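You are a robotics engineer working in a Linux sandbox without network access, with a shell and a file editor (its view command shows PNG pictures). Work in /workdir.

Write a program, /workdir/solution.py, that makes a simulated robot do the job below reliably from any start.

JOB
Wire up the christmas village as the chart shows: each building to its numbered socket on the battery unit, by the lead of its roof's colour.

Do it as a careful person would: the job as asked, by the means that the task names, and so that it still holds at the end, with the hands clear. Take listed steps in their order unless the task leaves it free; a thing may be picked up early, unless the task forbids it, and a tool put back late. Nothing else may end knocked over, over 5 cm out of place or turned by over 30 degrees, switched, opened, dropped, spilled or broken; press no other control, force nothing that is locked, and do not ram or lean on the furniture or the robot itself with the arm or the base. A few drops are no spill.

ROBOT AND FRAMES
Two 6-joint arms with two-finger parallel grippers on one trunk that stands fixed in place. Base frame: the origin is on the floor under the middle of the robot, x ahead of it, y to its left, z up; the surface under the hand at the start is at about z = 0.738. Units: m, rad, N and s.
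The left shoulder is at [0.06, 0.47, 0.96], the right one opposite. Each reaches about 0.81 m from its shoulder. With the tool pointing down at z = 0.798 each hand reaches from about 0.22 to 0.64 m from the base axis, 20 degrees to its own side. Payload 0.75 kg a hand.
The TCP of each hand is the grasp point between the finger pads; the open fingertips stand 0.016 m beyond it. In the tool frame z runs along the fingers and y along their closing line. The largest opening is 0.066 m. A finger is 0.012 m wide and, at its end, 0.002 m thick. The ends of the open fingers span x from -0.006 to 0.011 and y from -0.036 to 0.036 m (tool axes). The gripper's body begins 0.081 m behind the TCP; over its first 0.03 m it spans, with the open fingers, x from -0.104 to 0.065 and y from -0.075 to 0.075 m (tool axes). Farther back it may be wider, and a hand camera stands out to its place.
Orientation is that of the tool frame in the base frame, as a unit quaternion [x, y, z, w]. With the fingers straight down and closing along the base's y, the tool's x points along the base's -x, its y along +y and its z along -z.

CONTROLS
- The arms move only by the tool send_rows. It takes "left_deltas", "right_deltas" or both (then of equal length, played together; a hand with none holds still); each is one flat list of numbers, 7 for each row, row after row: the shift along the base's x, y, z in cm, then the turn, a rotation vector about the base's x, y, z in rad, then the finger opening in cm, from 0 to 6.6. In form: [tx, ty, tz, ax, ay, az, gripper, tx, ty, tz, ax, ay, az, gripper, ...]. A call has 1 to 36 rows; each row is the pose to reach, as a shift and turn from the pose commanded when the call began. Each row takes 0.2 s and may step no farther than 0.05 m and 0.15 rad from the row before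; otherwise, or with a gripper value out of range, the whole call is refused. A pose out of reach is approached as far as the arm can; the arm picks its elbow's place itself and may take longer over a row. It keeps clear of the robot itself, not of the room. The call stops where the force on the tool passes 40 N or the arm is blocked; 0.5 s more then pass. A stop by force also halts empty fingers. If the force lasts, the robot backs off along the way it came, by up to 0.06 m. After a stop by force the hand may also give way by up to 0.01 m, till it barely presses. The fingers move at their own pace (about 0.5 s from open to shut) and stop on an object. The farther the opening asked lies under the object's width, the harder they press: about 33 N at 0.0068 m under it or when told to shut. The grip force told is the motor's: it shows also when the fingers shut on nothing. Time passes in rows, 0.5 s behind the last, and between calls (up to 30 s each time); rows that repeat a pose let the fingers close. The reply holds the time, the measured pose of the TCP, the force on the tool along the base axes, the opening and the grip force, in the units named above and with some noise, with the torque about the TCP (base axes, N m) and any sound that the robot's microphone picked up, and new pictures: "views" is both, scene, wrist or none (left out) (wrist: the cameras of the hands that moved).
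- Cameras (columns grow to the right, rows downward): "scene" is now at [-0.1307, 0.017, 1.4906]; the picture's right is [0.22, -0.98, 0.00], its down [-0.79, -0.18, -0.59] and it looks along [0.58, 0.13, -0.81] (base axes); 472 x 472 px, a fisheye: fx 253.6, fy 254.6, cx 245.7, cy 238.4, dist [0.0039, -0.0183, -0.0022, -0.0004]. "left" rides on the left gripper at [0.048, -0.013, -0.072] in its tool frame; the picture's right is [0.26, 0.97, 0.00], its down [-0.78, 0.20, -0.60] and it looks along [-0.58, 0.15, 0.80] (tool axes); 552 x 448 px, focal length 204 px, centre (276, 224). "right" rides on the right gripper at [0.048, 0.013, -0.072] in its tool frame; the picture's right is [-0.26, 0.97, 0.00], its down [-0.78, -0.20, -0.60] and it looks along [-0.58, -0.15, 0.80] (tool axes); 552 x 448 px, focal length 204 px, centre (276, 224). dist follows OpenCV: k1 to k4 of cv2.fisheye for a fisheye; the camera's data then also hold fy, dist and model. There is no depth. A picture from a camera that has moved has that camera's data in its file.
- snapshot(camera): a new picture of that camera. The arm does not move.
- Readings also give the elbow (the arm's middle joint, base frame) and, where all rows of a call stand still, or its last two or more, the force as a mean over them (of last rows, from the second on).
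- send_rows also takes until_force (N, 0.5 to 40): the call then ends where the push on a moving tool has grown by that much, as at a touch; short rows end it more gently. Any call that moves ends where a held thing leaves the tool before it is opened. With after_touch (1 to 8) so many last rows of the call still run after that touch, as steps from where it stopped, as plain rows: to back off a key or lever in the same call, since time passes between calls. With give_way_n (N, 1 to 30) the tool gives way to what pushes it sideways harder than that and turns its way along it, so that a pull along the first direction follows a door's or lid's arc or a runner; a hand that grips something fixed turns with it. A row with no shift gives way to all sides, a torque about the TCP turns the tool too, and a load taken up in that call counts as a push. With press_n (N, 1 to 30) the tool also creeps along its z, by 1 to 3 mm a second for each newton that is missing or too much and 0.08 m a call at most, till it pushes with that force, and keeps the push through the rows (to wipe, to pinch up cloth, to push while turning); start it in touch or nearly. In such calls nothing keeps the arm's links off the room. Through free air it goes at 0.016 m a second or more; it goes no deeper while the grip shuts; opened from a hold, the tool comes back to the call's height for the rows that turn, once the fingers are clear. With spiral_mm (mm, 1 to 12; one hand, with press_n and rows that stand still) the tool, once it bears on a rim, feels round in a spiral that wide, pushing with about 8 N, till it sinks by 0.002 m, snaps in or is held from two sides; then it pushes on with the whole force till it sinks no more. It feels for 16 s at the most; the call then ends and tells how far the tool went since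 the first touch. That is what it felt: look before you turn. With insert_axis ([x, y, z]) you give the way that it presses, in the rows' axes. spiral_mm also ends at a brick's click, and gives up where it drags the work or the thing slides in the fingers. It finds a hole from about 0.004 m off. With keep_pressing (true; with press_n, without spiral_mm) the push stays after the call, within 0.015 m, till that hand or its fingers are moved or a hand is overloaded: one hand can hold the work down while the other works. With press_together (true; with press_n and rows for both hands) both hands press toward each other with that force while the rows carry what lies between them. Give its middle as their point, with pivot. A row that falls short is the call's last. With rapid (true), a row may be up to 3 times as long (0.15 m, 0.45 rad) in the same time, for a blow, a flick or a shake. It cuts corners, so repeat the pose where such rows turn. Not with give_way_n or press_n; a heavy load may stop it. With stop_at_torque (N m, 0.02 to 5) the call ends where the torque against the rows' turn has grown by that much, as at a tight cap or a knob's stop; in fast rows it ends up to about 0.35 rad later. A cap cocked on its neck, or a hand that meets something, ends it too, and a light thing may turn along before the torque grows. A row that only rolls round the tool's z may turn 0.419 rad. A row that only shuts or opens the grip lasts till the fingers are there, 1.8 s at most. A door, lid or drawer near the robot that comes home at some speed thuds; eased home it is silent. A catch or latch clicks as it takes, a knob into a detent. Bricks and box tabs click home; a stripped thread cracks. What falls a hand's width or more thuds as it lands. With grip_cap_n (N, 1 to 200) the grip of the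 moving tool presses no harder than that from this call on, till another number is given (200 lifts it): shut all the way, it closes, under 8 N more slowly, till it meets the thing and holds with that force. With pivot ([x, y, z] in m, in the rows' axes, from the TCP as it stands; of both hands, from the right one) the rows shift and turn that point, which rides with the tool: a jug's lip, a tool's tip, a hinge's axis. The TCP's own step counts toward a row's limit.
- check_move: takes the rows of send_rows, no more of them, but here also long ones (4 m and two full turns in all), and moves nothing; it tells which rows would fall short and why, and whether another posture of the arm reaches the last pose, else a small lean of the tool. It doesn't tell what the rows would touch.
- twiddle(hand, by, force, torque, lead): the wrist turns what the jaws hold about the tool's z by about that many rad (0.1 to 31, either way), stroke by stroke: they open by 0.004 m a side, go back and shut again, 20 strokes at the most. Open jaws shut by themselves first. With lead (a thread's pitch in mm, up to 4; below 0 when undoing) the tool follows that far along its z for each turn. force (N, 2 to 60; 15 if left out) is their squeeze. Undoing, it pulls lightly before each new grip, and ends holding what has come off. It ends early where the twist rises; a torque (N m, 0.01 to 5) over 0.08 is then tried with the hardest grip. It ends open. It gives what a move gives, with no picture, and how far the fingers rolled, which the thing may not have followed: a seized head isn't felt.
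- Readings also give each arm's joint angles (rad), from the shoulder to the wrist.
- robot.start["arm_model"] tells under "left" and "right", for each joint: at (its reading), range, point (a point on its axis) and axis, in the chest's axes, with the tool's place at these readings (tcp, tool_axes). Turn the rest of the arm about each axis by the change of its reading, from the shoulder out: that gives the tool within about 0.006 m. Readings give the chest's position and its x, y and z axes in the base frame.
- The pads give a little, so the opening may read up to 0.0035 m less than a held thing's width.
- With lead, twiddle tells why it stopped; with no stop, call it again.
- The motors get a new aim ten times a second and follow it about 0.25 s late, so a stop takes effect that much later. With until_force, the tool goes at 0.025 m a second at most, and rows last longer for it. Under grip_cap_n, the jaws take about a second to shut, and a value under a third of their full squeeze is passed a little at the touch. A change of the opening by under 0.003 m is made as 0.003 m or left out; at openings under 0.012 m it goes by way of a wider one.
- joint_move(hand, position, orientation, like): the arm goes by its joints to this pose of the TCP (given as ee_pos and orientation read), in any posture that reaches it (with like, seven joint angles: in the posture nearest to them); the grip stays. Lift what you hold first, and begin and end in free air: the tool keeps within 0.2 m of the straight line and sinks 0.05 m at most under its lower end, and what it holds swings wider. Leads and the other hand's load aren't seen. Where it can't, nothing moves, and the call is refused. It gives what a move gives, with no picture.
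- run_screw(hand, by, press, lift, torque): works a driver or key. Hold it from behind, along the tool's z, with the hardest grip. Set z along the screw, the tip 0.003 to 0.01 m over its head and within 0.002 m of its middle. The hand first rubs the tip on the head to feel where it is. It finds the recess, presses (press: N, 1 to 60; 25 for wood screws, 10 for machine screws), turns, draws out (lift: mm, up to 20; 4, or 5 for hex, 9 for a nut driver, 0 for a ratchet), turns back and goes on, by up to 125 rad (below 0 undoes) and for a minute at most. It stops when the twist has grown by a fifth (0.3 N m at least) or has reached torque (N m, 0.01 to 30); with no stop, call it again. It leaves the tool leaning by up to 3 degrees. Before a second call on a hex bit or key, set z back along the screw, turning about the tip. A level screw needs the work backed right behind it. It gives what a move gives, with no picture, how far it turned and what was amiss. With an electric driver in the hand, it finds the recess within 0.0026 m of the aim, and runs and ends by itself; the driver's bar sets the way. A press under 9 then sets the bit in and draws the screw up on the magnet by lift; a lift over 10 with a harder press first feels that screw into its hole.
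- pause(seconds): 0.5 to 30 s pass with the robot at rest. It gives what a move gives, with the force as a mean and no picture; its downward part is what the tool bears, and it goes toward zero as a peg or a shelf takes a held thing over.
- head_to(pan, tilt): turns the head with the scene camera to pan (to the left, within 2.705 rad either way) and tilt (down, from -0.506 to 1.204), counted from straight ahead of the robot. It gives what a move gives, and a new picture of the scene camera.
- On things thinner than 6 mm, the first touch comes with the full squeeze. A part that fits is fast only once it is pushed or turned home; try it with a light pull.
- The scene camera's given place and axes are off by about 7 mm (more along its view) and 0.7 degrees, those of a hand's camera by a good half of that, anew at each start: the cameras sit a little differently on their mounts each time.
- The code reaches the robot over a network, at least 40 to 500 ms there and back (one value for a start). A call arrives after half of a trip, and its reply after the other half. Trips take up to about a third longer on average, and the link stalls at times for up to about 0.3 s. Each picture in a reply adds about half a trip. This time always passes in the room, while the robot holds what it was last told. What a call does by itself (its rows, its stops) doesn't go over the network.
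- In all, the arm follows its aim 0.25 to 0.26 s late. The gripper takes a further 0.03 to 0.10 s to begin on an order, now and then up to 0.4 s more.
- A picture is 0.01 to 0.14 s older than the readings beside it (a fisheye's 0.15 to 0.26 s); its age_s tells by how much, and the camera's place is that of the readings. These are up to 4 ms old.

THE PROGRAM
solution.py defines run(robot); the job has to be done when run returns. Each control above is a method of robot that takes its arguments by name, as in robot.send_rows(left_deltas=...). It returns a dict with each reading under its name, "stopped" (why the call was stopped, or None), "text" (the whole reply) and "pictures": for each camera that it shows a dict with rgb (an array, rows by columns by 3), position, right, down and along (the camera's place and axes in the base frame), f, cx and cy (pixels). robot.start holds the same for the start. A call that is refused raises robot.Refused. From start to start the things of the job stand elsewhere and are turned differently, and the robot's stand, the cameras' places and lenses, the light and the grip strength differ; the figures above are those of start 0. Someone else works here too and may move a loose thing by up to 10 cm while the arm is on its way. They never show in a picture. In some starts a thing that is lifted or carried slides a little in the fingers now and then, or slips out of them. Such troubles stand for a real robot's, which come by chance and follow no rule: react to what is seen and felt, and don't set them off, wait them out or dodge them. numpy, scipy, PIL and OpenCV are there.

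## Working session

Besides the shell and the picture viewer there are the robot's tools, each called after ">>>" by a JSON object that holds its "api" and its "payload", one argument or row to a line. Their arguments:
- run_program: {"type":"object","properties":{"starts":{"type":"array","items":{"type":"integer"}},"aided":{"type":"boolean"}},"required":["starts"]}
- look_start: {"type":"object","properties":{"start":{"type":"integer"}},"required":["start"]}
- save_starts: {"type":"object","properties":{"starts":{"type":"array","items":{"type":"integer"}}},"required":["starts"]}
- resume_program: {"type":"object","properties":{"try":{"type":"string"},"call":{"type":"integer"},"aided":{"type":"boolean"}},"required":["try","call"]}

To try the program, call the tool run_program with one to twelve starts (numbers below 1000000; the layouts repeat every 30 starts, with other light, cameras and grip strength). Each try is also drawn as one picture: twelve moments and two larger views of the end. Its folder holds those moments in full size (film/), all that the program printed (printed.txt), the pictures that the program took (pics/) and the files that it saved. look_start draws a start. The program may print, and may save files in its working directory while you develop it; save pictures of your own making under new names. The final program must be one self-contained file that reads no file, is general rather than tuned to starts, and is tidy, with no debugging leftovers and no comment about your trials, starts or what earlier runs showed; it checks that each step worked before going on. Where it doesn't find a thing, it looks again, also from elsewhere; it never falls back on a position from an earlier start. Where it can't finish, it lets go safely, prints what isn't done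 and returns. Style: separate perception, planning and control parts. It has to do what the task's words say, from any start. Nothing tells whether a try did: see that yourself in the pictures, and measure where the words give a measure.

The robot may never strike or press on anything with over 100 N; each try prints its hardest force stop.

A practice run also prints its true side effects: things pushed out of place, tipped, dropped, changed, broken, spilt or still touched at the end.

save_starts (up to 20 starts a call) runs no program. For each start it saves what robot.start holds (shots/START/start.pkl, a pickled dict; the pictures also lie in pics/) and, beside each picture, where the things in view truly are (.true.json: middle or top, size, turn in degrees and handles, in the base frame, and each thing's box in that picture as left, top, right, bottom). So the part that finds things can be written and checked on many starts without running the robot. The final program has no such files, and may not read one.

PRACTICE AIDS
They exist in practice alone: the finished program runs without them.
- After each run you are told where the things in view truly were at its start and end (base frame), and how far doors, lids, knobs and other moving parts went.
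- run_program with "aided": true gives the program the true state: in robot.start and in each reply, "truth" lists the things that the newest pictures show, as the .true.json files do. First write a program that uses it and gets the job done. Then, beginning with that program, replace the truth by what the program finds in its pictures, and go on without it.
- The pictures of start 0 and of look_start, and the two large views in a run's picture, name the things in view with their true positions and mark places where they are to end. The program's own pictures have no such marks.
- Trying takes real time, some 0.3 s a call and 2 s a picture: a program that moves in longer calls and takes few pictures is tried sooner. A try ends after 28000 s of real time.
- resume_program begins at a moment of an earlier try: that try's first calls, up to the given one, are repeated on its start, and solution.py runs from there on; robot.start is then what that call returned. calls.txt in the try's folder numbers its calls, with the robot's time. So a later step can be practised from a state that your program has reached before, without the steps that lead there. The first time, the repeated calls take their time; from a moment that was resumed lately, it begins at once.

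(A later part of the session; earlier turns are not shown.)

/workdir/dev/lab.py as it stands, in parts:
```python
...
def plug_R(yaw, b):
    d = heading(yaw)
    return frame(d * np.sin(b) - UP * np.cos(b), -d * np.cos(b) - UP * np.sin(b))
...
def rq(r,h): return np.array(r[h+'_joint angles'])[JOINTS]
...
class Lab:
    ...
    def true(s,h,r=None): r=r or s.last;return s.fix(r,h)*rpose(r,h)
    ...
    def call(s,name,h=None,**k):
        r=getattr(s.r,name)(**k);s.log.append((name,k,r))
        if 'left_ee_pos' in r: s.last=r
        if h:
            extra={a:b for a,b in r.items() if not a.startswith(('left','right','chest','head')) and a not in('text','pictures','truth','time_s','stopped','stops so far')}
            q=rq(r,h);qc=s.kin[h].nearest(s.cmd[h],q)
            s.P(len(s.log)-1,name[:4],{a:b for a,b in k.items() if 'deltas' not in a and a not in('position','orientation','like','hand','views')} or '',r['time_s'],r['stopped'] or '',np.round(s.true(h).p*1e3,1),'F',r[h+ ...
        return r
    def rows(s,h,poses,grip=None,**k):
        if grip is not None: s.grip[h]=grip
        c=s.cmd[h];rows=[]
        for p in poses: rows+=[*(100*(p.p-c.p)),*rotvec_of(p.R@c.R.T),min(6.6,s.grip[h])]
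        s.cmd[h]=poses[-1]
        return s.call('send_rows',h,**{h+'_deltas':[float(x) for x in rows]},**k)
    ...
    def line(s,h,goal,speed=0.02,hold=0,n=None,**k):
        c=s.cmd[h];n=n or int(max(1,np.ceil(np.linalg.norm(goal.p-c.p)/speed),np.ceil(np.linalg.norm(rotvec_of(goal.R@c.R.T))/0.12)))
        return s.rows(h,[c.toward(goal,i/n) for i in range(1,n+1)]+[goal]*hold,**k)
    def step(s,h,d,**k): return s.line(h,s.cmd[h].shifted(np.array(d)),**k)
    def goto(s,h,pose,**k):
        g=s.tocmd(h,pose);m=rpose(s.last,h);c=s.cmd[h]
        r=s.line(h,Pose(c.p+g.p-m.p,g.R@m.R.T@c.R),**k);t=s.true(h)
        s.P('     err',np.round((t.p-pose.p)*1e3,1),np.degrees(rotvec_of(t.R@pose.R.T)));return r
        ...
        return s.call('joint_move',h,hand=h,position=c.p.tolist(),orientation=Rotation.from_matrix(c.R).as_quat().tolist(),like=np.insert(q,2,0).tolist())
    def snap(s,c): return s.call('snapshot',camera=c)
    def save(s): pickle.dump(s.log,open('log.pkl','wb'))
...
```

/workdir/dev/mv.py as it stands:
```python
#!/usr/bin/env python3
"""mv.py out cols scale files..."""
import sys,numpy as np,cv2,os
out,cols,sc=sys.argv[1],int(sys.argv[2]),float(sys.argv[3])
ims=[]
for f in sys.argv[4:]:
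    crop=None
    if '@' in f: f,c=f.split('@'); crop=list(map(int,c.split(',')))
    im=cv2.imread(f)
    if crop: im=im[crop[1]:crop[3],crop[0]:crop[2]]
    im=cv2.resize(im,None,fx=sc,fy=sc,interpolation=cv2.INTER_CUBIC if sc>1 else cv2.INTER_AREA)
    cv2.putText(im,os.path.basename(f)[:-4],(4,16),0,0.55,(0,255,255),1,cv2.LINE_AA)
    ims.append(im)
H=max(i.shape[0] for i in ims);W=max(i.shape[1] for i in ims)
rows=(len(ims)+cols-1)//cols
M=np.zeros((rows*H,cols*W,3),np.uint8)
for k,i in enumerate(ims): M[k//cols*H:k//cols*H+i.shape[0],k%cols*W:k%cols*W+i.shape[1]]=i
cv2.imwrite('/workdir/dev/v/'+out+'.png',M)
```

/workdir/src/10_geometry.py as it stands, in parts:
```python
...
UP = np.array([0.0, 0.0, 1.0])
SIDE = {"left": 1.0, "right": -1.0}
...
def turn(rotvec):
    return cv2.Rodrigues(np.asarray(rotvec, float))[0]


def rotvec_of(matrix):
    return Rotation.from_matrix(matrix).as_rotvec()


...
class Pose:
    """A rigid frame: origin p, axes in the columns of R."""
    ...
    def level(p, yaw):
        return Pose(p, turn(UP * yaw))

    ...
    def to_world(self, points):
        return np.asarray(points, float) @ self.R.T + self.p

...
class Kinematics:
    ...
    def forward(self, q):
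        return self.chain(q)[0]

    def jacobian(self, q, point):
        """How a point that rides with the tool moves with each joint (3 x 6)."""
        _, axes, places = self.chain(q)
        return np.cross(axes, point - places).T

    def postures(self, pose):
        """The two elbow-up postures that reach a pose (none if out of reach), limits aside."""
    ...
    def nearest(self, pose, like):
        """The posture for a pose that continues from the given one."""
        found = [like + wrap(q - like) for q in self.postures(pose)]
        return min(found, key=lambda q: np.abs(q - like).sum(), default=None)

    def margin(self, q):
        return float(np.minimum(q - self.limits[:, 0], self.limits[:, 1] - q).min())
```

View /workdir/dev/v/a.png

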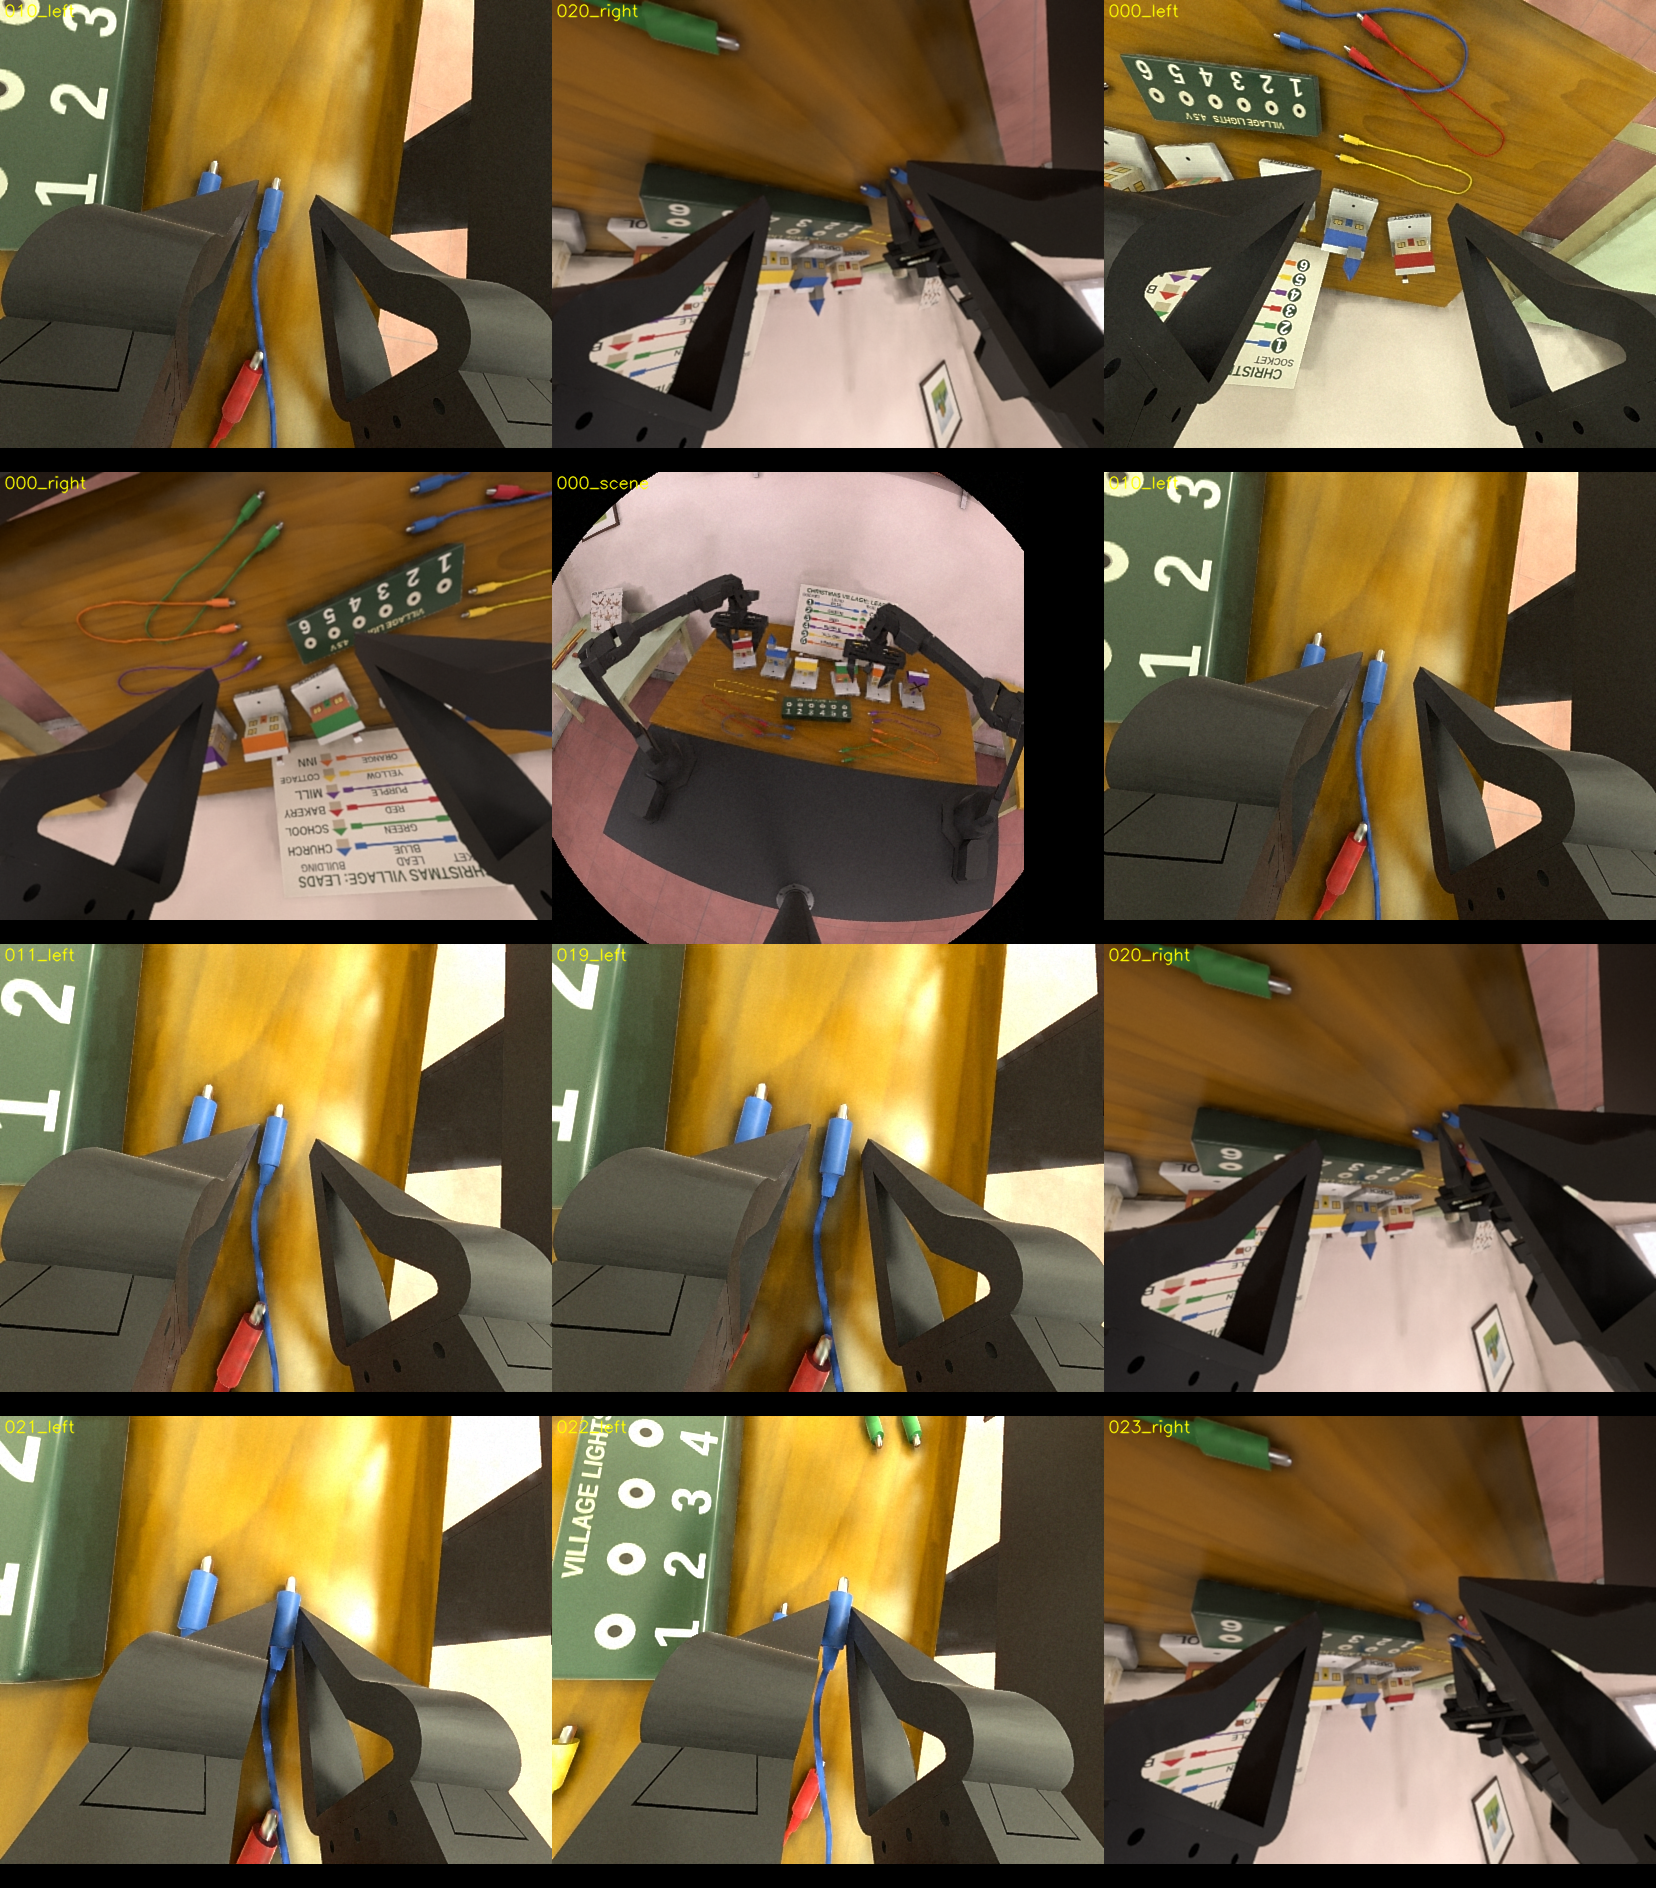

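```bash
cd /workdir && python3 - <<'E'
s=open('dev/lab.py').read()
s=s.replace("""    def snap(s,c)""","""    def restore(s,run,n):
        for name,k,r in pickle.load(open(f'/workdir/runs/{run}/log.pkl','rb'))[:n+1]:
            if '_cmd' in r: s.cmd={h:Pose(*v) for h,v in r['_cmd'].items()};continue
            if name=='joint_move': s.cmd[k['hand']]=Pose(k['position'],Rotation.from_quat(k['orientation']).as_matrix())
            for h in SIDE:
                if h+'_deltas' in k:
                    d=np.array(k[h+'_deltas'][-7:]);c=s.cmd[h];s.cmd[h]=Pose(c.p+d[:3]/100,turn(d[3:6])@c.R)
    def jrows(s,h,pose,flip=None,**k):
        kin=s.kin[h];q0=kin.nearest(s.cmd[h],rq(s.last,h));Q=[q-s.off[h] for q in kin.postures(pose)]
        q=min([q for q in Q if kin.margin(q)>0.05],key=lambda q:abs(q-q0).sum()) if flip is None else Q[flip]
        s.P('     q',np.degrees(q0).round(),np.degrees(q).round())
        for n in range(1,100):
            P=[kin.forward(q0+(q-q0)*i/n) for i in range(n+1)]
            if all(np.linalg.norm(a.p-b.p)<.04 and np.linalg.norm(rotvec_of(a.R@b.R.T))<.14 for a,b in zip(P,P[1:])) and abs(q-q0).max()/n<.15: break
        P=P[1:]
        while len(P)>36: s.rows(h,P[:36]);P=P[36:]
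        return s.rows(h,P,**k)
    def snap(s,c)""")
s=s.replace("s.log.append((name,k,r))","s.log.append((name,k,r));r['_cmd']={a:(b.p,b.R) for a,b in s.cmd.items()}")
open('dev/lab.py','w').write(s)
E
cat > solution.py <<'E'
import sys; sys.path.insert(0,'/workdir/dev')
from lab import *
def run(robot):
    g = Lab(robot,0); h='left'
    try:
        g.restore('007_start0',20)
        b=np.radians(46); G=np.array([-.0017,0,.0098])
        at=lambda p,R: Pose(p-R@G,R)
        S=Pose.level([.416+.00115,.058+.0002,.7736],np.radians(8.3)).to_world([.0067,.1,0])
        g.jrows('right',Pose([0.37,0.02,0.86],plug_R(np.radians(55),np.radians(55))))
        R=plug_R(np.radians(-10),b)
        g.jrows(h,at(S+UP*.09,R),flip=1,views='both')
        g.goto(h,at(S+UP*.055,R),views='wrist');g.snap('right')
        g.P([t for t in g.last['truth'] if t['name']=='blue plug'])
        g.goto(h,at(S+UP*.04,R),views='wrist')
        g.goto(h,at(S+UP*.033,R))
        g.goto(h,at(S+UP*.03,R),views='wrist');g.snap('right')
        g.P([t for t in g.last['truth'] if t['name']=='blue plug'])
    finally:
        g.save()
E
```

```text
(no output)
```

>>> {"api": "resume_program", "payload": {
  "try": "007_start0",
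  "call": 20,
  "aided": true
}}

```text
start 0: the program ran to its end; ended at 46 s after 8 calls; force stops 0; side effects: village blue lead a is still touched; picture: runs/008_start0/film.png
truly, at the start (base frame, m): red lead middle [0.354, 0.387, 0.74]; red plug middle [0.287, 0.242, 0.744], turned 162.0 degrees; red plug middle [0.323, 0.231, 0.744], turned 162.0 degrees; blue lead middle [0.303, 0.279, 0.741]; blue plug middle [0.289, 0.14, 0.744], turned 178.0 degrees; blue plug middle [0.328, 0.138, 0.744], turned 178.0 degrees; yellow lead middle [0.465, 0.38, 0.74]; yellow plug middle [0.438, 0.239, 0.744], turned 176.0 degrees; yellow plug middle [0.474, 0.236, 0.744], turned 176.0 degrees; green lead middle [0.317, -0.203, 0.74]; green plug middle [0.246, -0.078, 0.744], turned 23.0 degrees; green plug middle [0.281, -0.064, 0.744], turned 23.0 degrees; orange lead middle [0.329, -0.306, 0.741]; orange plug middle [0.339, -0.164, 0.744], turned -15.0 degrees; orange plug middle [0.38, -0.17, 0.744], turned -5.0 degrees; purple lead middle [0.443, -0.313, 0.74]
truly, at the end (base frame, m): red lead middle [0.354, 0.387, 0.74]; red plug middle [0.287, 0.242, 0.744], turned 162.0 degrees; red plug middle [0.323, 0.231, 0.744], turned 162.0 degrees; blue lead middle [0.402, 0.244, 0.766]; blue plug middle [0.403, 0.156, 0.803], turned 74.0 degrees; blue plug middle [0.331, 0.135, 0.744], turned 148.0 degrees; yellow lead middle [0.466, 0.38, 0.74]; yellow plug middle [0.438, 0.239, 0.744], turned 176.0 degrees; yellow plug middle [0.474, 0.236, 0.744], turned 176.0 degrees; green lead middle [0.317, -0.203, 0.74]; orange lead middle [0.329, -0.306, 0.741]; purple lead middle [0.443, -0.313, 0.74]; battery unit middle [0.416, 0.058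, 0.756], turned -82.0 degrees; model cottage middle [0.572, 0.131, 0.787], turned -87.0 degrees; model school middle [0.576, -0.031, 0.793], turned -73.0 degrees; model church middle [0.608, 0.262, 0.817], turned -94.0 degrees
```

```bash
cd /workdir && d=$(ls -d runs/* | tail -1); echo $d; tail -32 $d/lab.txt | cut -c1-420; tail -3 $d/calls.txt; cd $d/pics; ../../../dev/mv.py a 2 1.7 $(ls *.png | tail -2)
```

```text
runs/008_start0
     q [ 36.   9. 129.  79.  38.  61.] [ 54.  17. 120. 103. -28. -68.]
2 send  39.4  [398.3 165.1 862.5] F [-2.0, 1.9, -0.5] w 0.0104 32.7 cmd-q [  4  -3 -15  -9  -6   2] {'_cmd': {'left': (array([0.4 , 0.16, 0.87]), array([[-0.71,  0.17,  0.68],
       [ 0.09,  0.99, -0.15],
       [-0.7 , -0.05, -0.72]])), 'right': (array([0.37, 0.02, 0.86]), array([[-0.31, -0.84,  0.45],
       [-0.51,  0.55,  0.66],
       [-0.8 , -0.03, -0.6 ]]))}}
3 send  41.1  [401.1 161.  833.7] F [-1.0, 1.5, 1.1] w 0.0104 32.9 cmd-q [  6  -3 -14 -19  -8  18] {'_cmd': {'left': (array([0.41, 0.15, 0.84]), array([[-0.7 ,  0.17,  0.69],
       [ 0.09,  0.98, -0.15],
       [-0.7 , -0.04, -0.71]])), 'right': (array([0.37, 0.02, 0.86]), array([[-0.31, -0.84,  0.45],
       [-0.51,  0.55,  0.66],
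       [-0.8 , -0.03, -0.6 ]]))}}
     err [-0.1  1.4 -0.5] [ 0.52  0.36 -0.05]
[{'name': 'blue plug', 'centre': [0.403, 0.159, 0.826], 'size': [0.012, 0.012, 0.046], 'yaw': 74.0, 'tilt': 0, 'foot_top_z': [0.803, 0.849]}, {'name': 'blue plug', 'centre': [0.331, 0.135, 0.744], 'size': [0.012, 0.012, 0.046], 'yaw': 148.0, 'tilt': 90, 'foot_top_z': [0.737, 0.751]}]
5 send  42.9  [401.8 158.5 819.7] F [-0.8, 1.8, 1.3] w 0.0104 32.7 cmd-q [  4  -5 -11 -10  -5  10] {'_cmd': {'left': (array([0.41, 0.15, 0.82]), array([[-0.7 ,  0.16,  0.69],
       [ 0.08,  0.99, -0.15],
       [-0.71, -0.05, -0.71]])), 'right': (array([0.37, 0.02, 0.86]), array([[-0.31, -0.84,  0.45],
       [-0.51,  0.55,  0.66],
       [-0.8 , -0.03, -0.6 ]]))}}
     err [ 0.5 -1.   0.5] [-0.13 -0.34 -0.02]
6 send  44.1  [402.1 157.6 812.5] F [-0.9, 0.5, 1.2] w 0.0104 32.9 cmd-q [  2 -10 -10  13   0 -15] {'_cmd': {'left': (array([0.4 , 0.16, 0.81]), array([[-0.71,  0.16,  0.69],
       [ 0.08,  0.99, -0.15],
       [-0.7 , -0.05, -0.71]])), 'right': (array([0.37, 0.02, 0.86]), array([[-0.31, -0.84,  0.45],
       [-0.51,  0.55,  0.66],
       [-0.8 , -0.03, -0.6 ]]))}}
     err [ 0.9 -1.9  0.3] [-0.37 -0.54 -0.16]
7 send  45.1  [400.9 157.7 810.1] F [-0.8, -0.5, 0.6] w 0.0104 33.4 cmd-q [  0 -10  -8  19  -3 -23] {'_cmd': {'left': (array([0.4 , 0.16, 0.81]), array([[-0.71,  0.16,  0.68],
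       [ 0.08,  0.99, -0.14],
       [-0.7 , -0.04, -0.72]])), 'right': (array([0.37, 0.02, 0.86]), array([[-0.31, -0.84,  0.45],
       [-0.51,  0.55,  0.66],
       [-0.8 , -0.03, -0.6 ]]))}}
     err [-0.3 -1.9  0.9] [-0.32 -0.17 -0.17]
[{'name': 'blue plug', 'centre': [0.403, 0.156, 0.803], 'size': [0.012, 0.012, 0.046], 'yaw': 74.0, 'tilt': 1, 'foot_top_z': [0.78, 0.826]}, {'name': 'blue plug', 'centre': [0.331, 0.135, 0.744], 'size': [0.012, 0.012, 0.046], 'yaw': 148.0, 'tilt': 90, 'foot_top_z': [0.737, 0.75]}]
26 44.1 s send_rows
27 45.1 s send_rows
28 45.6 s snapshot
```

View /workdir/dev/v/a.png

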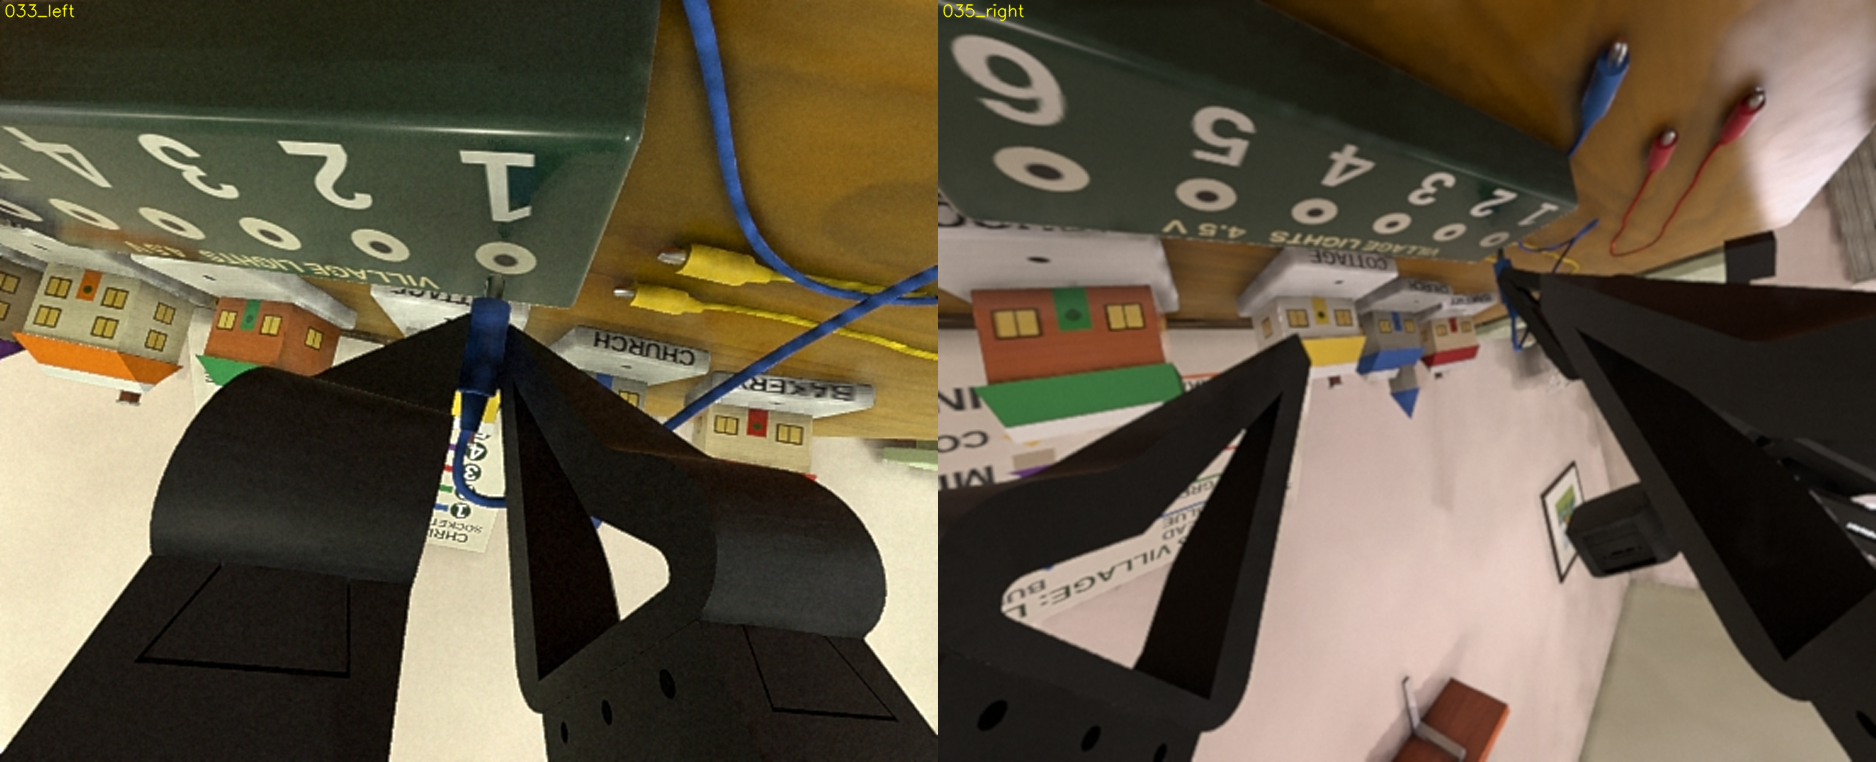

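```bash
cd /workdir && sed -i "s/'stops so far')/'stops so far','_cmd')/" dev/lab.py && cat > solution.py <<'E'
import sys; sys.path.insert(0,'/workdir/dev')
from lab import *
def run(robot):
    g = Lab(robot,0); h='left'
    T=lambda:g.P('      ',[(t['centre'],t['tilt'],t['foot_top_z']) for t in g.last['truth'] if t['name'] in('blue plug','battery unit')])
    X=lambda:g.P([l for l in g.last['text'].split('\n') if not l.startswith(('left_','right_','chest','head','time'))])
    try:
        g.restore('008_start0',8)
        g.step(h,[0,0,-.004],views='wrist');T()
        g.step(h,[0,0,0],press_n=15,spiral_mm=5,insert_axis=[0,0,-1],views='wrist');T();X();g.snap('right')
        g.step(h,[0,0,.004],views='wrist');T();X()
        g.step(h,[0,0,.004],views='wrist');T();X()
        g.step(h,[0,0,.004],views='wrist');T();X()
        g.step(h,[0,0,.004],views='wrist');T();X()
        g.step(h,[0,0,.004],views='wrist');T();X()
        g.step(h,[0,0,.004],views='wrist');T();X()
        g.step(h,[0,0,.004],views='wrist');T();X()
    finally:
        g.save()
E
```

```text
(no output)
```

>>> {"api": "resume_program", "payload": {
  "try": "008_start0",
  "call": 28,
  "aided": true
}}

```text
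start 0: the program ran to its end; ended at 74 s after 10 calls; force stops 0; side effects: village blue lead a is still touched; picture: runs/009_start0/film.png
truly, at the start (base frame, m): red lead middle [0.354, 0.387, 0.74]; red plug middle [0.287, 0.242, 0.744], turned 162.0 degrees; red plug middle [0.323, 0.231, 0.744], turned 162.0 degrees; blue lead middle [0.303, 0.279, 0.741]; blue plug middle [0.289, 0.14, 0.744], turned 178.0 degrees; blue plug middle [0.328, 0.138, 0.744], turned 178.0 degrees; yellow lead middle [0.465, 0.38, 0.74]; yellow plug middle [0.438, 0.239, 0.744], turned 176.0 degrees; yellow plug middle [0.474, 0.236, 0.744], turned 176.0 degrees; green lead middle [0.317, -0.203, 0.74]; green plug middle [0.246, -0.078, 0.744], turned 23.0 degrees; green plug middle [0.281, -0.064, 0.744], turned 23.0 degrees; orange lead middle [0.329, -0.306, 0.741]; orange plug middle [0.339, -0.164, 0.744], turned -15.0 degrees; orange plug middle [0.38, -0.17, 0.744], turned -5.0 degrees; purple lead middle [0.443, -0.313, 0.74]
truly, at the end (base frame, m): red lead middle [0.354, 0.387, 0.74]; red plug middle [0.287, 0.242, 0.744], turned 162.0 degrees; red plug middle [0.323, 0.231, 0.744], turned 162.0 degrees; blue lead middle [0.392, 0.247, 0.763]; blue plug middle [0.387, 0.16, 0.795], turned 72.0 degrees; blue plug middle [0.322, 0.131, 0.744], turned 160.0 degrees; yellow lead middle [0.466, 0.38, 0.74]; yellow plug middle [0.438, 0.239, 0.744], turned 176.0 degrees; yellow plug middle [0.474, 0.236, 0.744], turned 176.0 degrees; green lead middle [0.317, -0.203, 0.74]; orange lead middle [0.329, -0.306, 0.741]; purple lead middle [0.443, -0.313, 0.74]; battery unit middle [0.406, 0.063, 0.758], turned -77.0 degrees; model cottage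 middle [0.572, 0.131, 0.787], turned -87.0 degrees; model school middle [0.576, -0.031, 0.793], turned -73.0 degrees; model church middle [0.608, 0.262, 0.817], turned -94.0 degrees
```

```bash
cd /workdir && d=$(ls -d runs/* | tail -1); echo $d; tail -32 $d/lab.txt | cut -c1-620; tail -3 $d/calls.txt; cd $d/pics; ls *.png; ../../../dev/mv.py a 4 2.5 $(ls *_left.png | tail -9 | sed -n '1p;2p;5p;9p' | sed 's/$/@200,90,380,270/')
```

```text
runs/009_start0
1 send  46.8  [400.5 158.3 805.1] F [0.6, 0.3, 1.1] w 0.0104 32.6 cmd-q [  0 -11  -9  13  -4 -16] 
       [([0.402, 0.156, 0.797], 0, [0.775, 0.82]), ([0.331, 0.135, 0.744], 90, [0.737, 0.75]), ([0.416, 0.058, 0.756], 0, [0.738, 0.774])]
2 send {'press_n': 15, 'spiral_mm': 5, 'insert_axis': [0, 0, -1]} 64.6  [402.3 159.5 798.3] F [7.2, -1.9, 5.7] w 0.0104 33.2 cmd-q [  -8  -45  -16  104   43 -133] {'the left tool went since the first touch': [0.0007, 0.001, -0.0052]}
       [([0.405, 0.157, 0.791], 1, [0.768, 0.814]), ([0.331, 0.135, 0.744], 90, [0.737, 0.75]), ([0.415, 0.058, 0.756], 0, [0.738, 0.774])]
["left joints allow a turn about the tool's z of: [2.269, -3.665]", 'the left tool went since the first touch: [0.0007, 0.001, -0.0052]']
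4 send  66.3  [401.8 159.7 798.1] F [8.6, -4.0, 5.3] w 0.0104 33.6 cmd-q [  -8  -57  -15  120   44 -150] 
       [([0.404, 0.157, 0.791], 0, [0.768, 0.814]), ([0.331, 0.135, 0.744], 90, [0.737, 0.75]), ([0.415, 0.058, 0.756], 0, [0.738, 0.774])]
["left joints allow a turn about the tool's z of: [2.269, -3.665]"]
5 send  67.5  [400.1 160.  798.1] F [7.5, -4.4, 1.3] w 0.0104 32.9 cmd-q [ -12  -62  -15  120   41 -153] 
       [([0.403, 0.158, 0.791], 1, [0.768, 0.814]), ([0.33, 0.135, 0.744], 90, [0.737, 0.75]), ([0.415, 0.058, 0.756], 0, [0.738, 0.774])]
["left joints allow a turn about the tool's z of: [2.269, -3.84]"]
6 send  68.8  [396.  160.5 798.2] F [6.9, -4.2, -2.1] w 0.0104 32.8 cmd-q [ -17  -65  -20  108   33 -144] 
       [([0.398, 0.158, 0.791], 2, [0.768, 0.814]), ([0.328, 0.133, 0.744], 90, [0.737, 0.75]), ([0.412, 0.059, 0.756], 0, [0.738, 0.774])]
["left joints allow a turn about the tool's z of: [2.269, -3.84]"]
7 send  70.1  [393.1 160.8 798. ] F [4.1, -4.7, -2.8] w 0.0104 33.4 cmd-q [ -21  -71  -24  111   28 -149] 
       [([0.395, 0.159, 0.791], 1, [0.768, 0.814]), ([0.326, 0.133, 0.744], 90, [0.737, 0.75]), ([0.411, 0.06, 0.756], 0, [0.738, 0.774])]
["left joints allow a turn about the tool's z of: [2.269, -3.84]"]
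8 send  71.3  [389.9 161.1 798.2] F [3.4, -4.3, -4.5] w 0.0104 33.4 cmd-q [ -26  -77  -30  117   26 -160] 
       [([0.392, 0.159, 0.791], 1, [0.768, 0.814]), ([0.325, 0.132, 0.744], 90, [0.737, 0.75]), ([0.409, 0.061, 0.756], 0, [0.738, 0.774])]
["left joints allow a turn about the tool's z of: [2.269, -3.84]"]
9 send  72.5  [386.3 162.  798.1] F [1.6, -4.5, -6.7] w 0.0104 33.2 cmd-q [ -31  -81  -35  111   20 -157] 
       [([0.389, 0.16, 0.791], 1, [0.768, 0.814]), ([0.322, 0.131, 0.744], 90, [0.737, 0.75]), ([0.407, 0.062, 0.756], 0, [0.738, 0.774])]
["left joints allow a turn about the tool's z of: [2.094, -3.84]"]
10 send  73.7  [385.5 162.1 801.5] F [1.0, -4.0, -8.0] w 0.0104 32.6 cmd-q [ -31  -80  -38  112   19 -156] 
       [([0.388, 0.16, 0.794], 1, [0.772, 0.817]), ([0.322, 0.131, 0.744], 90, [0.737, 0.75]), ([0.406, 0.062, 0.758], 1, [0.738, 0.778])]
["left joints allow a turn about the tool's z of: [2.094, -3.84]"]
36 71.3 s send_rows
37 72.5 s send_rows
38 73.7 s send_rows
038_right.png
039_left.png
040_left.png
042_right.png
043_left.png
044_left.png
045_left.png
046_left.png
048_left.png
049_left.png
050_left.png
```

View /workdir/dev/v/a.png

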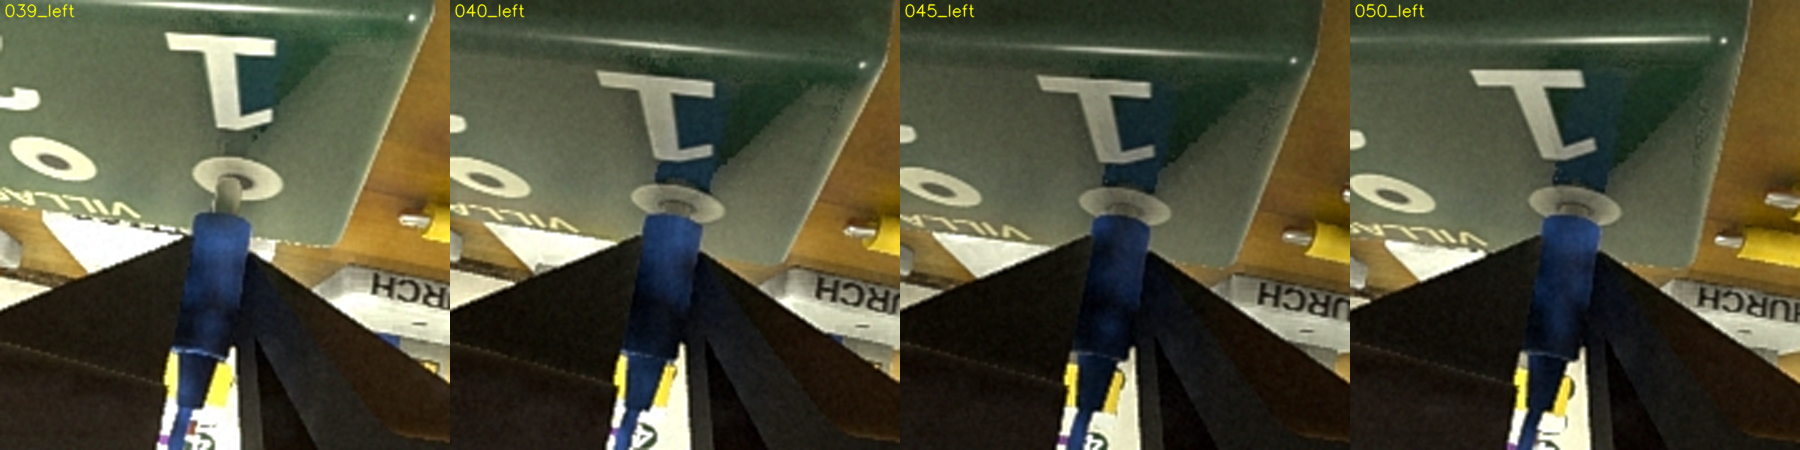

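```bash
cd /workdir && cat > solution.py <<'E'
import sys; sys.path.insert(0,'/workdir/dev')
from lab import *
def run(robot):
    g = Lab(robot,0); h='left'
    T=lambda:g.P('      ',[(t['centre'],t['tilt'],t['foot_top_z']) for t in g.last['truth'] if t['name'] in('blue plug','battery unit') and t['centre'][0]>.35],'b',np.degrees(np.arccos(-g.true(h).R[2,2])).round(1),g.last[h+'_torque'])
    try:
        for f in (10,15,20,25,30):
            g.step(h,[0,0,0],hold=10,press_n=f,insert_axis=[0,0,-1],views='wrist');T()
    finally:
        g.save()
E
```

```text
(no output)
```

>>> {"api": "resume_program", "payload": {
  "try": "009_start0",
  "call": 30,
  "aided": true
}}

```text
start 0: the program ran to its end; ended at 81 s after 5 calls; force stops 0; side effects: village hub is still touched; village blue lead a is still touched; picture: runs/010_start0/film.png
truly, at the start (base frame, m): red lead middle [0.354, 0.387, 0.74]; red plug middle [0.287, 0.242, 0.744], turned 162.0 degrees; red plug middle [0.323, 0.231, 0.744], turned 162.0 degrees; blue lead middle [0.303, 0.279, 0.741]; blue plug middle [0.289, 0.14, 0.744], turned 178.0 degrees; blue plug middle [0.328, 0.138, 0.744], turned 178.0 degrees; yellow lead middle [0.465, 0.38, 0.74]; yellow plug middle [0.438, 0.239, 0.744], turned 176.0 degrees; yellow plug middle [0.474, 0.236, 0.744], turned 176.0 degrees; green lead middle [0.317, -0.203, 0.74]; green plug middle [0.246, -0.078, 0.744], turned 23.0 degrees; green plug middle [0.281, -0.064, 0.744], turned 23.0 degrees; orange lead middle [0.329, -0.306, 0.741]; orange plug middle [0.339, -0.164, 0.744], turned -15.0 degrees; orange plug middle [0.38, -0.17, 0.744], turned -5.0 degrees; purple lead middle [0.443, -0.313, 0.74]
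truly, at the end (base frame, m): red lead middle [0.354, 0.387, 0.74]; red plug middle [0.287, 0.242, 0.744], turned 162.0 degrees; red plug middle [0.323, 0.231, 0.744], turned 162.0 degrees; blue lead middle [0.402, 0.247, 0.76]; blue plug middle [0.404, 0.157, 0.787], turned 73.0 degrees; blue plug middle [0.331, 0.135, 0.744], turned 148.0 degrees; yellow lead middle [0.466, 0.38, 0.74]; yellow plug middle [0.438, 0.239, 0.744], turned 176.0 degrees; yellow plug middle [0.474, 0.236, 0.744], turned 176.0 degrees; green lead middle [0.317, -0.203, 0.74]; orange lead middle [0.329, -0.306, 0.741]; purple lead middle [0.443, -0.313, 0.74]; battery unit middle [0.415, 0.058, 0.756], turned -81.0 degrees; model cottage middle [0.572, 0.131, 0.787], turned -87.0 degrees; model school middle [0.576, -0.031, 0.793], turned -73.0 degrees; model church middle [0.608, 0.262, 0.817], turned -94.0 degrees
```

```bash
cd /workdir && d=$(ls -d runs/* | tail -1); echo $d; tail -32 $d/lab.txt | cut -c1-620; cd $d/pics;  ../../../dev/mv.py a 5 2 $(ls *_left.png | tail -5 | sed 's/$/@200,90,380,270/')
```

```text
runs/010_start0
1 send {'press_n': 10, 'insert_axis': [0, 0, -1]} 67.8  [402.  159.6 797.9] F [3.6, 1.4, 12.6] w 0.0104 33.3 cmd-q [-2 -1 -3 11  7 -9] 
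       [([0.404, 0.157, 0.791], 1, [0.768, 0.814]), ([0.415, 0.058, 0.756], 0, [0.738, 0.774])] b 48.6 [0.11, -0.13, -0.02]
2 send {'press_n': 15, 'insert_axis': [0, 0, -1]} 71.0  [402.1 159.6 797.7] F [0.7, 3.5, 14.5] w 0.0104 33.1 cmd-q [ -4  -3  -3  17  11 -20] 
       [([0.404, 0.157, 0.791], 1, [0.768, 0.814]), ([0.415, 0.058, 0.756], 0, [0.738, 0.774])] b 48.7 [0.07, -0.14, 0.04]
3 send {'press_n': 20, 'insert_axis': [0, 0, -1]} 74.2  [402.3 159.3 794.2] F [-4.3, 6.7, 21.1] w 0.0104 33.1 cmd-q [ -4 -17  -4  45  18 -56] {'heard': 'snap'}
       [([0.404, 0.157, 0.787], 0, [0.764, 0.81]), ([0.415, 0.058, 0.756], 0, [0.738, 0.774])] b 49.0 [0.15, -0.13, 0.01]
4 send {'press_n': 25, 'insert_axis': [0, 0, -1]} 77.5  [402.7 159.3 792.8] F [-6.9, 10.7, 25.5] w 0.0104 32.8 cmd-q [ -6 -22  -4  62  25 -74] 
       [([0.404, 0.157, 0.787], 0, [0.764, 0.81]), ([0.415, 0.058, 0.756], 0, [0.738, 0.774])] b 49.6 [0.21, -0.13, 0.06]
5 send {'press_n': 30, 'insert_axis': [0, 0, -1]} 80.7  [403.5 159.2 790.2] F [-11.9, 13.2, 31.6] w 0.0104 33.1 cmd-q [  -6  -33   -4   86   35 -104] 
       [([0.404, 0.157, 0.787], 0, [0.764, 0.81]), ([0.415, 0.058, 0.756], 0, [0.738, 0.774])] b 50.0 [0.28, -0.09, 0.08]
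```

View /workdir/dev/v/a.png

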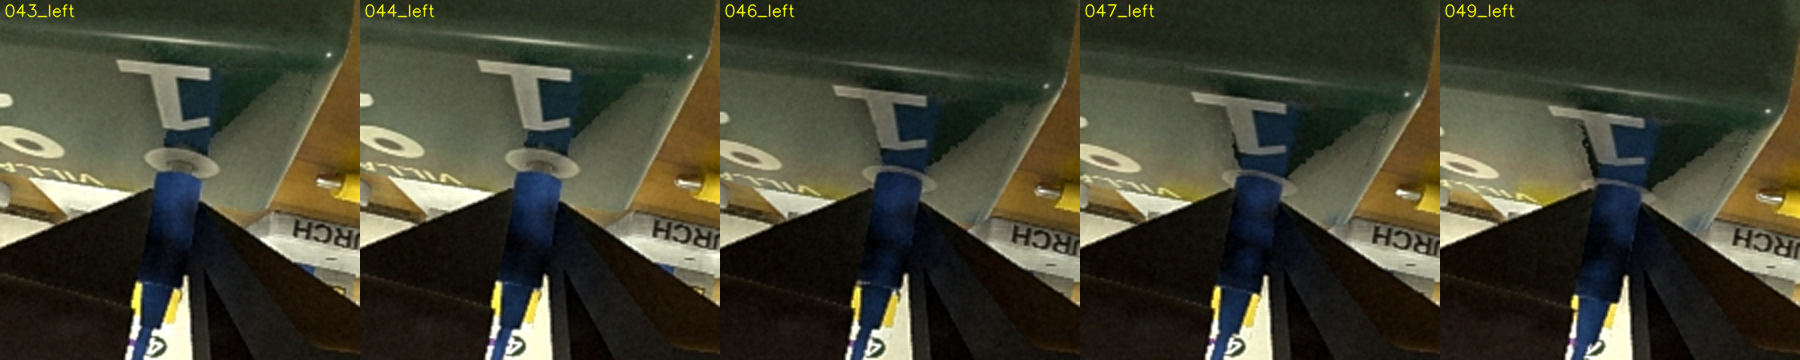

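```bash
cd /workdir && cat > solution.py <<'E'
import sys; sys.path.insert(0,'/workdir/dev')
from lab import *
def run(robot):
    g = Lab(robot,0); h='left'
    try:
        g.jrows('right',Pose([0.52,-0.16,1.12],plug_R(np.radians(10),np.radians(90))),flip=1,grip=2.4)
        g.jrows(h,Pose([0.43,-0.02,1.13],plug_R(np.radians(-80),np.radians(85))))
        for a in range(-180,180,20):
            try:
                g.jrows('right',Pose([0.52,-0.16,1.12],plug_R(np.radians(10),np.radians(90))@turn([0,0,np.radians(a)])),flip=1);g.step('right',[0,0,0]);g.snap(h)
            except Exception as e: g.P(e)
        g.jrows('right',Pose([0.3,-0.35,1.0],plug_R(np.radians(45),np.radians(20))))
        g.jrows(h,Pose([0.33,0.25,1.0],plug_R(np.radians(-45),np.radians(20))),grip=0)
        R=plug_R(np.radians(-10),np.radians(35))
        g.jrows(h,Pose([0.41,0.09,.82],R),flip=1)
        g.goto(h,Pose([0.41,0.09,.792],R));g.step(h,[0,0,-.008])
        kin=g.kin[h];q=rq(g.last,h);K=np.array([43,265,227,78,37,10.4]);rng=np.random.default_rng(0)
        for i in range(24):
            q=rq(g.last,h);t=kin.forward(q);F=np.r_[rng.uniform(-.25,.25,2),-1]*rng.uniform(8,28);g.P('  want',-F)
            g.line(h,kin.forward(q+[0,-.019,-.011,0,0,0]+kin.jacobian(q,t.to_world([.006,0,.016])).T@F/K),n=2,hold=3)
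        g.step(h,[0,0,.06])
    finally:
        g.save()
E
```

```text
(no output)
```

>>> {"api": "run_program", "payload": {
  "starts": [0],
  "aided": true
}}

```text
start 0: the program crashed; ended at 72 s after 63 calls; force stops 0; side effects: none; picture: runs/011_start0/film.png
truly, at the start (base frame, m): red lead middle [0.354, 0.387, 0.74]; red plug middle [0.287, 0.242, 0.744], turned 162.0 degrees; red plug middle [0.323, 0.231, 0.744], turned 162.0 degrees; blue lead middle [0.303, 0.279, 0.741]; blue plug middle [0.289, 0.14, 0.744], turned 178.0 degrees; blue plug middle [0.328, 0.138, 0.744], turned 178.0 degrees; yellow lead middle [0.465, 0.38, 0.74]; yellow plug middle [0.438, 0.239, 0.744], turned 176.0 degrees; yellow plug middle [0.474, 0.236, 0.744], turned 176.0 degrees; green lead middle [0.317, -0.203, 0.74]; green plug middle [0.246, -0.078, 0.744], turned 23.0 degrees; green plug middle [0.281, -0.064, 0.744], turned 23.0 degrees; orange lead middle [0.329, -0.306, 0.741]; orange plug middle [0.339, -0.164, 0.744], turned -15.0 degrees; orange plug middle [0.38, -0.17, 0.744], turned -5.0 degrees; purple lead middle [0.443, -0.313, 0.74]
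truly, at the end (base frame, m): red lead middle [0.354, 0.387, 0.74]; red plug middle [0.287, 0.242, 0.744], turned 162.0 degrees; blue lead middle [0.303, 0.279, 0.741]; blue plug middle [0.289, 0.14, 0.744], turned 178.0 degrees; green lead middle [0.317, -0.203, 0.74]; orange lead middle [0.329, -0.306, 0.741]; orange plug middle [0.339, -0.164, 0.744], turned -15.0 degrees; orange plug middle [0.38, -0.17, 0.744], turned -5.0 degrees; purple lead middle [0.443, -0.313, 0.74]; purple plug middle [0.421, -0.168, 0.744], turned 25.0 degrees; purple plug middle [0.455, -0.153, 0.744], turned 25.0 degrees; battery unit middle [0.416, 0.058, 0.756], turned -82.0 degrees; model cottage middle [0.572, 0.131, 0.787], turned -87.0 degrees; model school middle [0.576, -0.031, 0.793], turned -73.0 degrees; model church middle [0.608, 0.262, 0.817], turned -94.0 degrees; model inn middle [0.579, -0.171, 0.798], turned -92.0 degrees
Traceback (most recent call last):
  File "solution.py", line 20, in run
    g.line(h,kin.forward(q+[0,-.019,-.011,0,0,0]+kin.jacobian(q,t.to_world([.006,0,.016])).T@F/K),n=2,hold=3)
    ~~~~~~^^^^^^^^^^^^^^^^^^^^^^^^^^^^^^^^^^^^^^^^^^^^^^^^^^^^^^^^^^^^^^^^^^^^^^^^^^^^^^^^^^^^^^^^^^^^^^^^^^^
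  File "/workdir/dev/lab.py", line 51, in line
    return s.rows(h,[c.toward(goal,i/n) for i in range(1,n+1)]+[goal]*hold,**k)
           ~~~~~~^^^^^^^^^^^^^^^^^^^^^^^^^^^^^^^^^^^^^^^^^^^^^^^^^^^^^^^^^^^^^^
  File "/workdir/dev/lab.py", line 46, in rows
    return s.call('send_rows',h,**{h+'_deltas':[float(x) for x in rows]},**k)
           ~~~~~~^^^^^^^^^^^^^^^^^^^^^^^^^^^^^^^^^^^^^^^^^^^^^^^^^^^^^^^^^^^^
  File "/workdir/dev/lab.py", line 34, in call
    r=getattr(s.r,name)(**k);s.log.append((name,k,r));r['_cmd']={a:(b.p,b.R) for a,b in s.cmd.items()}
Refused: row 1 steps farther than a row can; nothing moved
```

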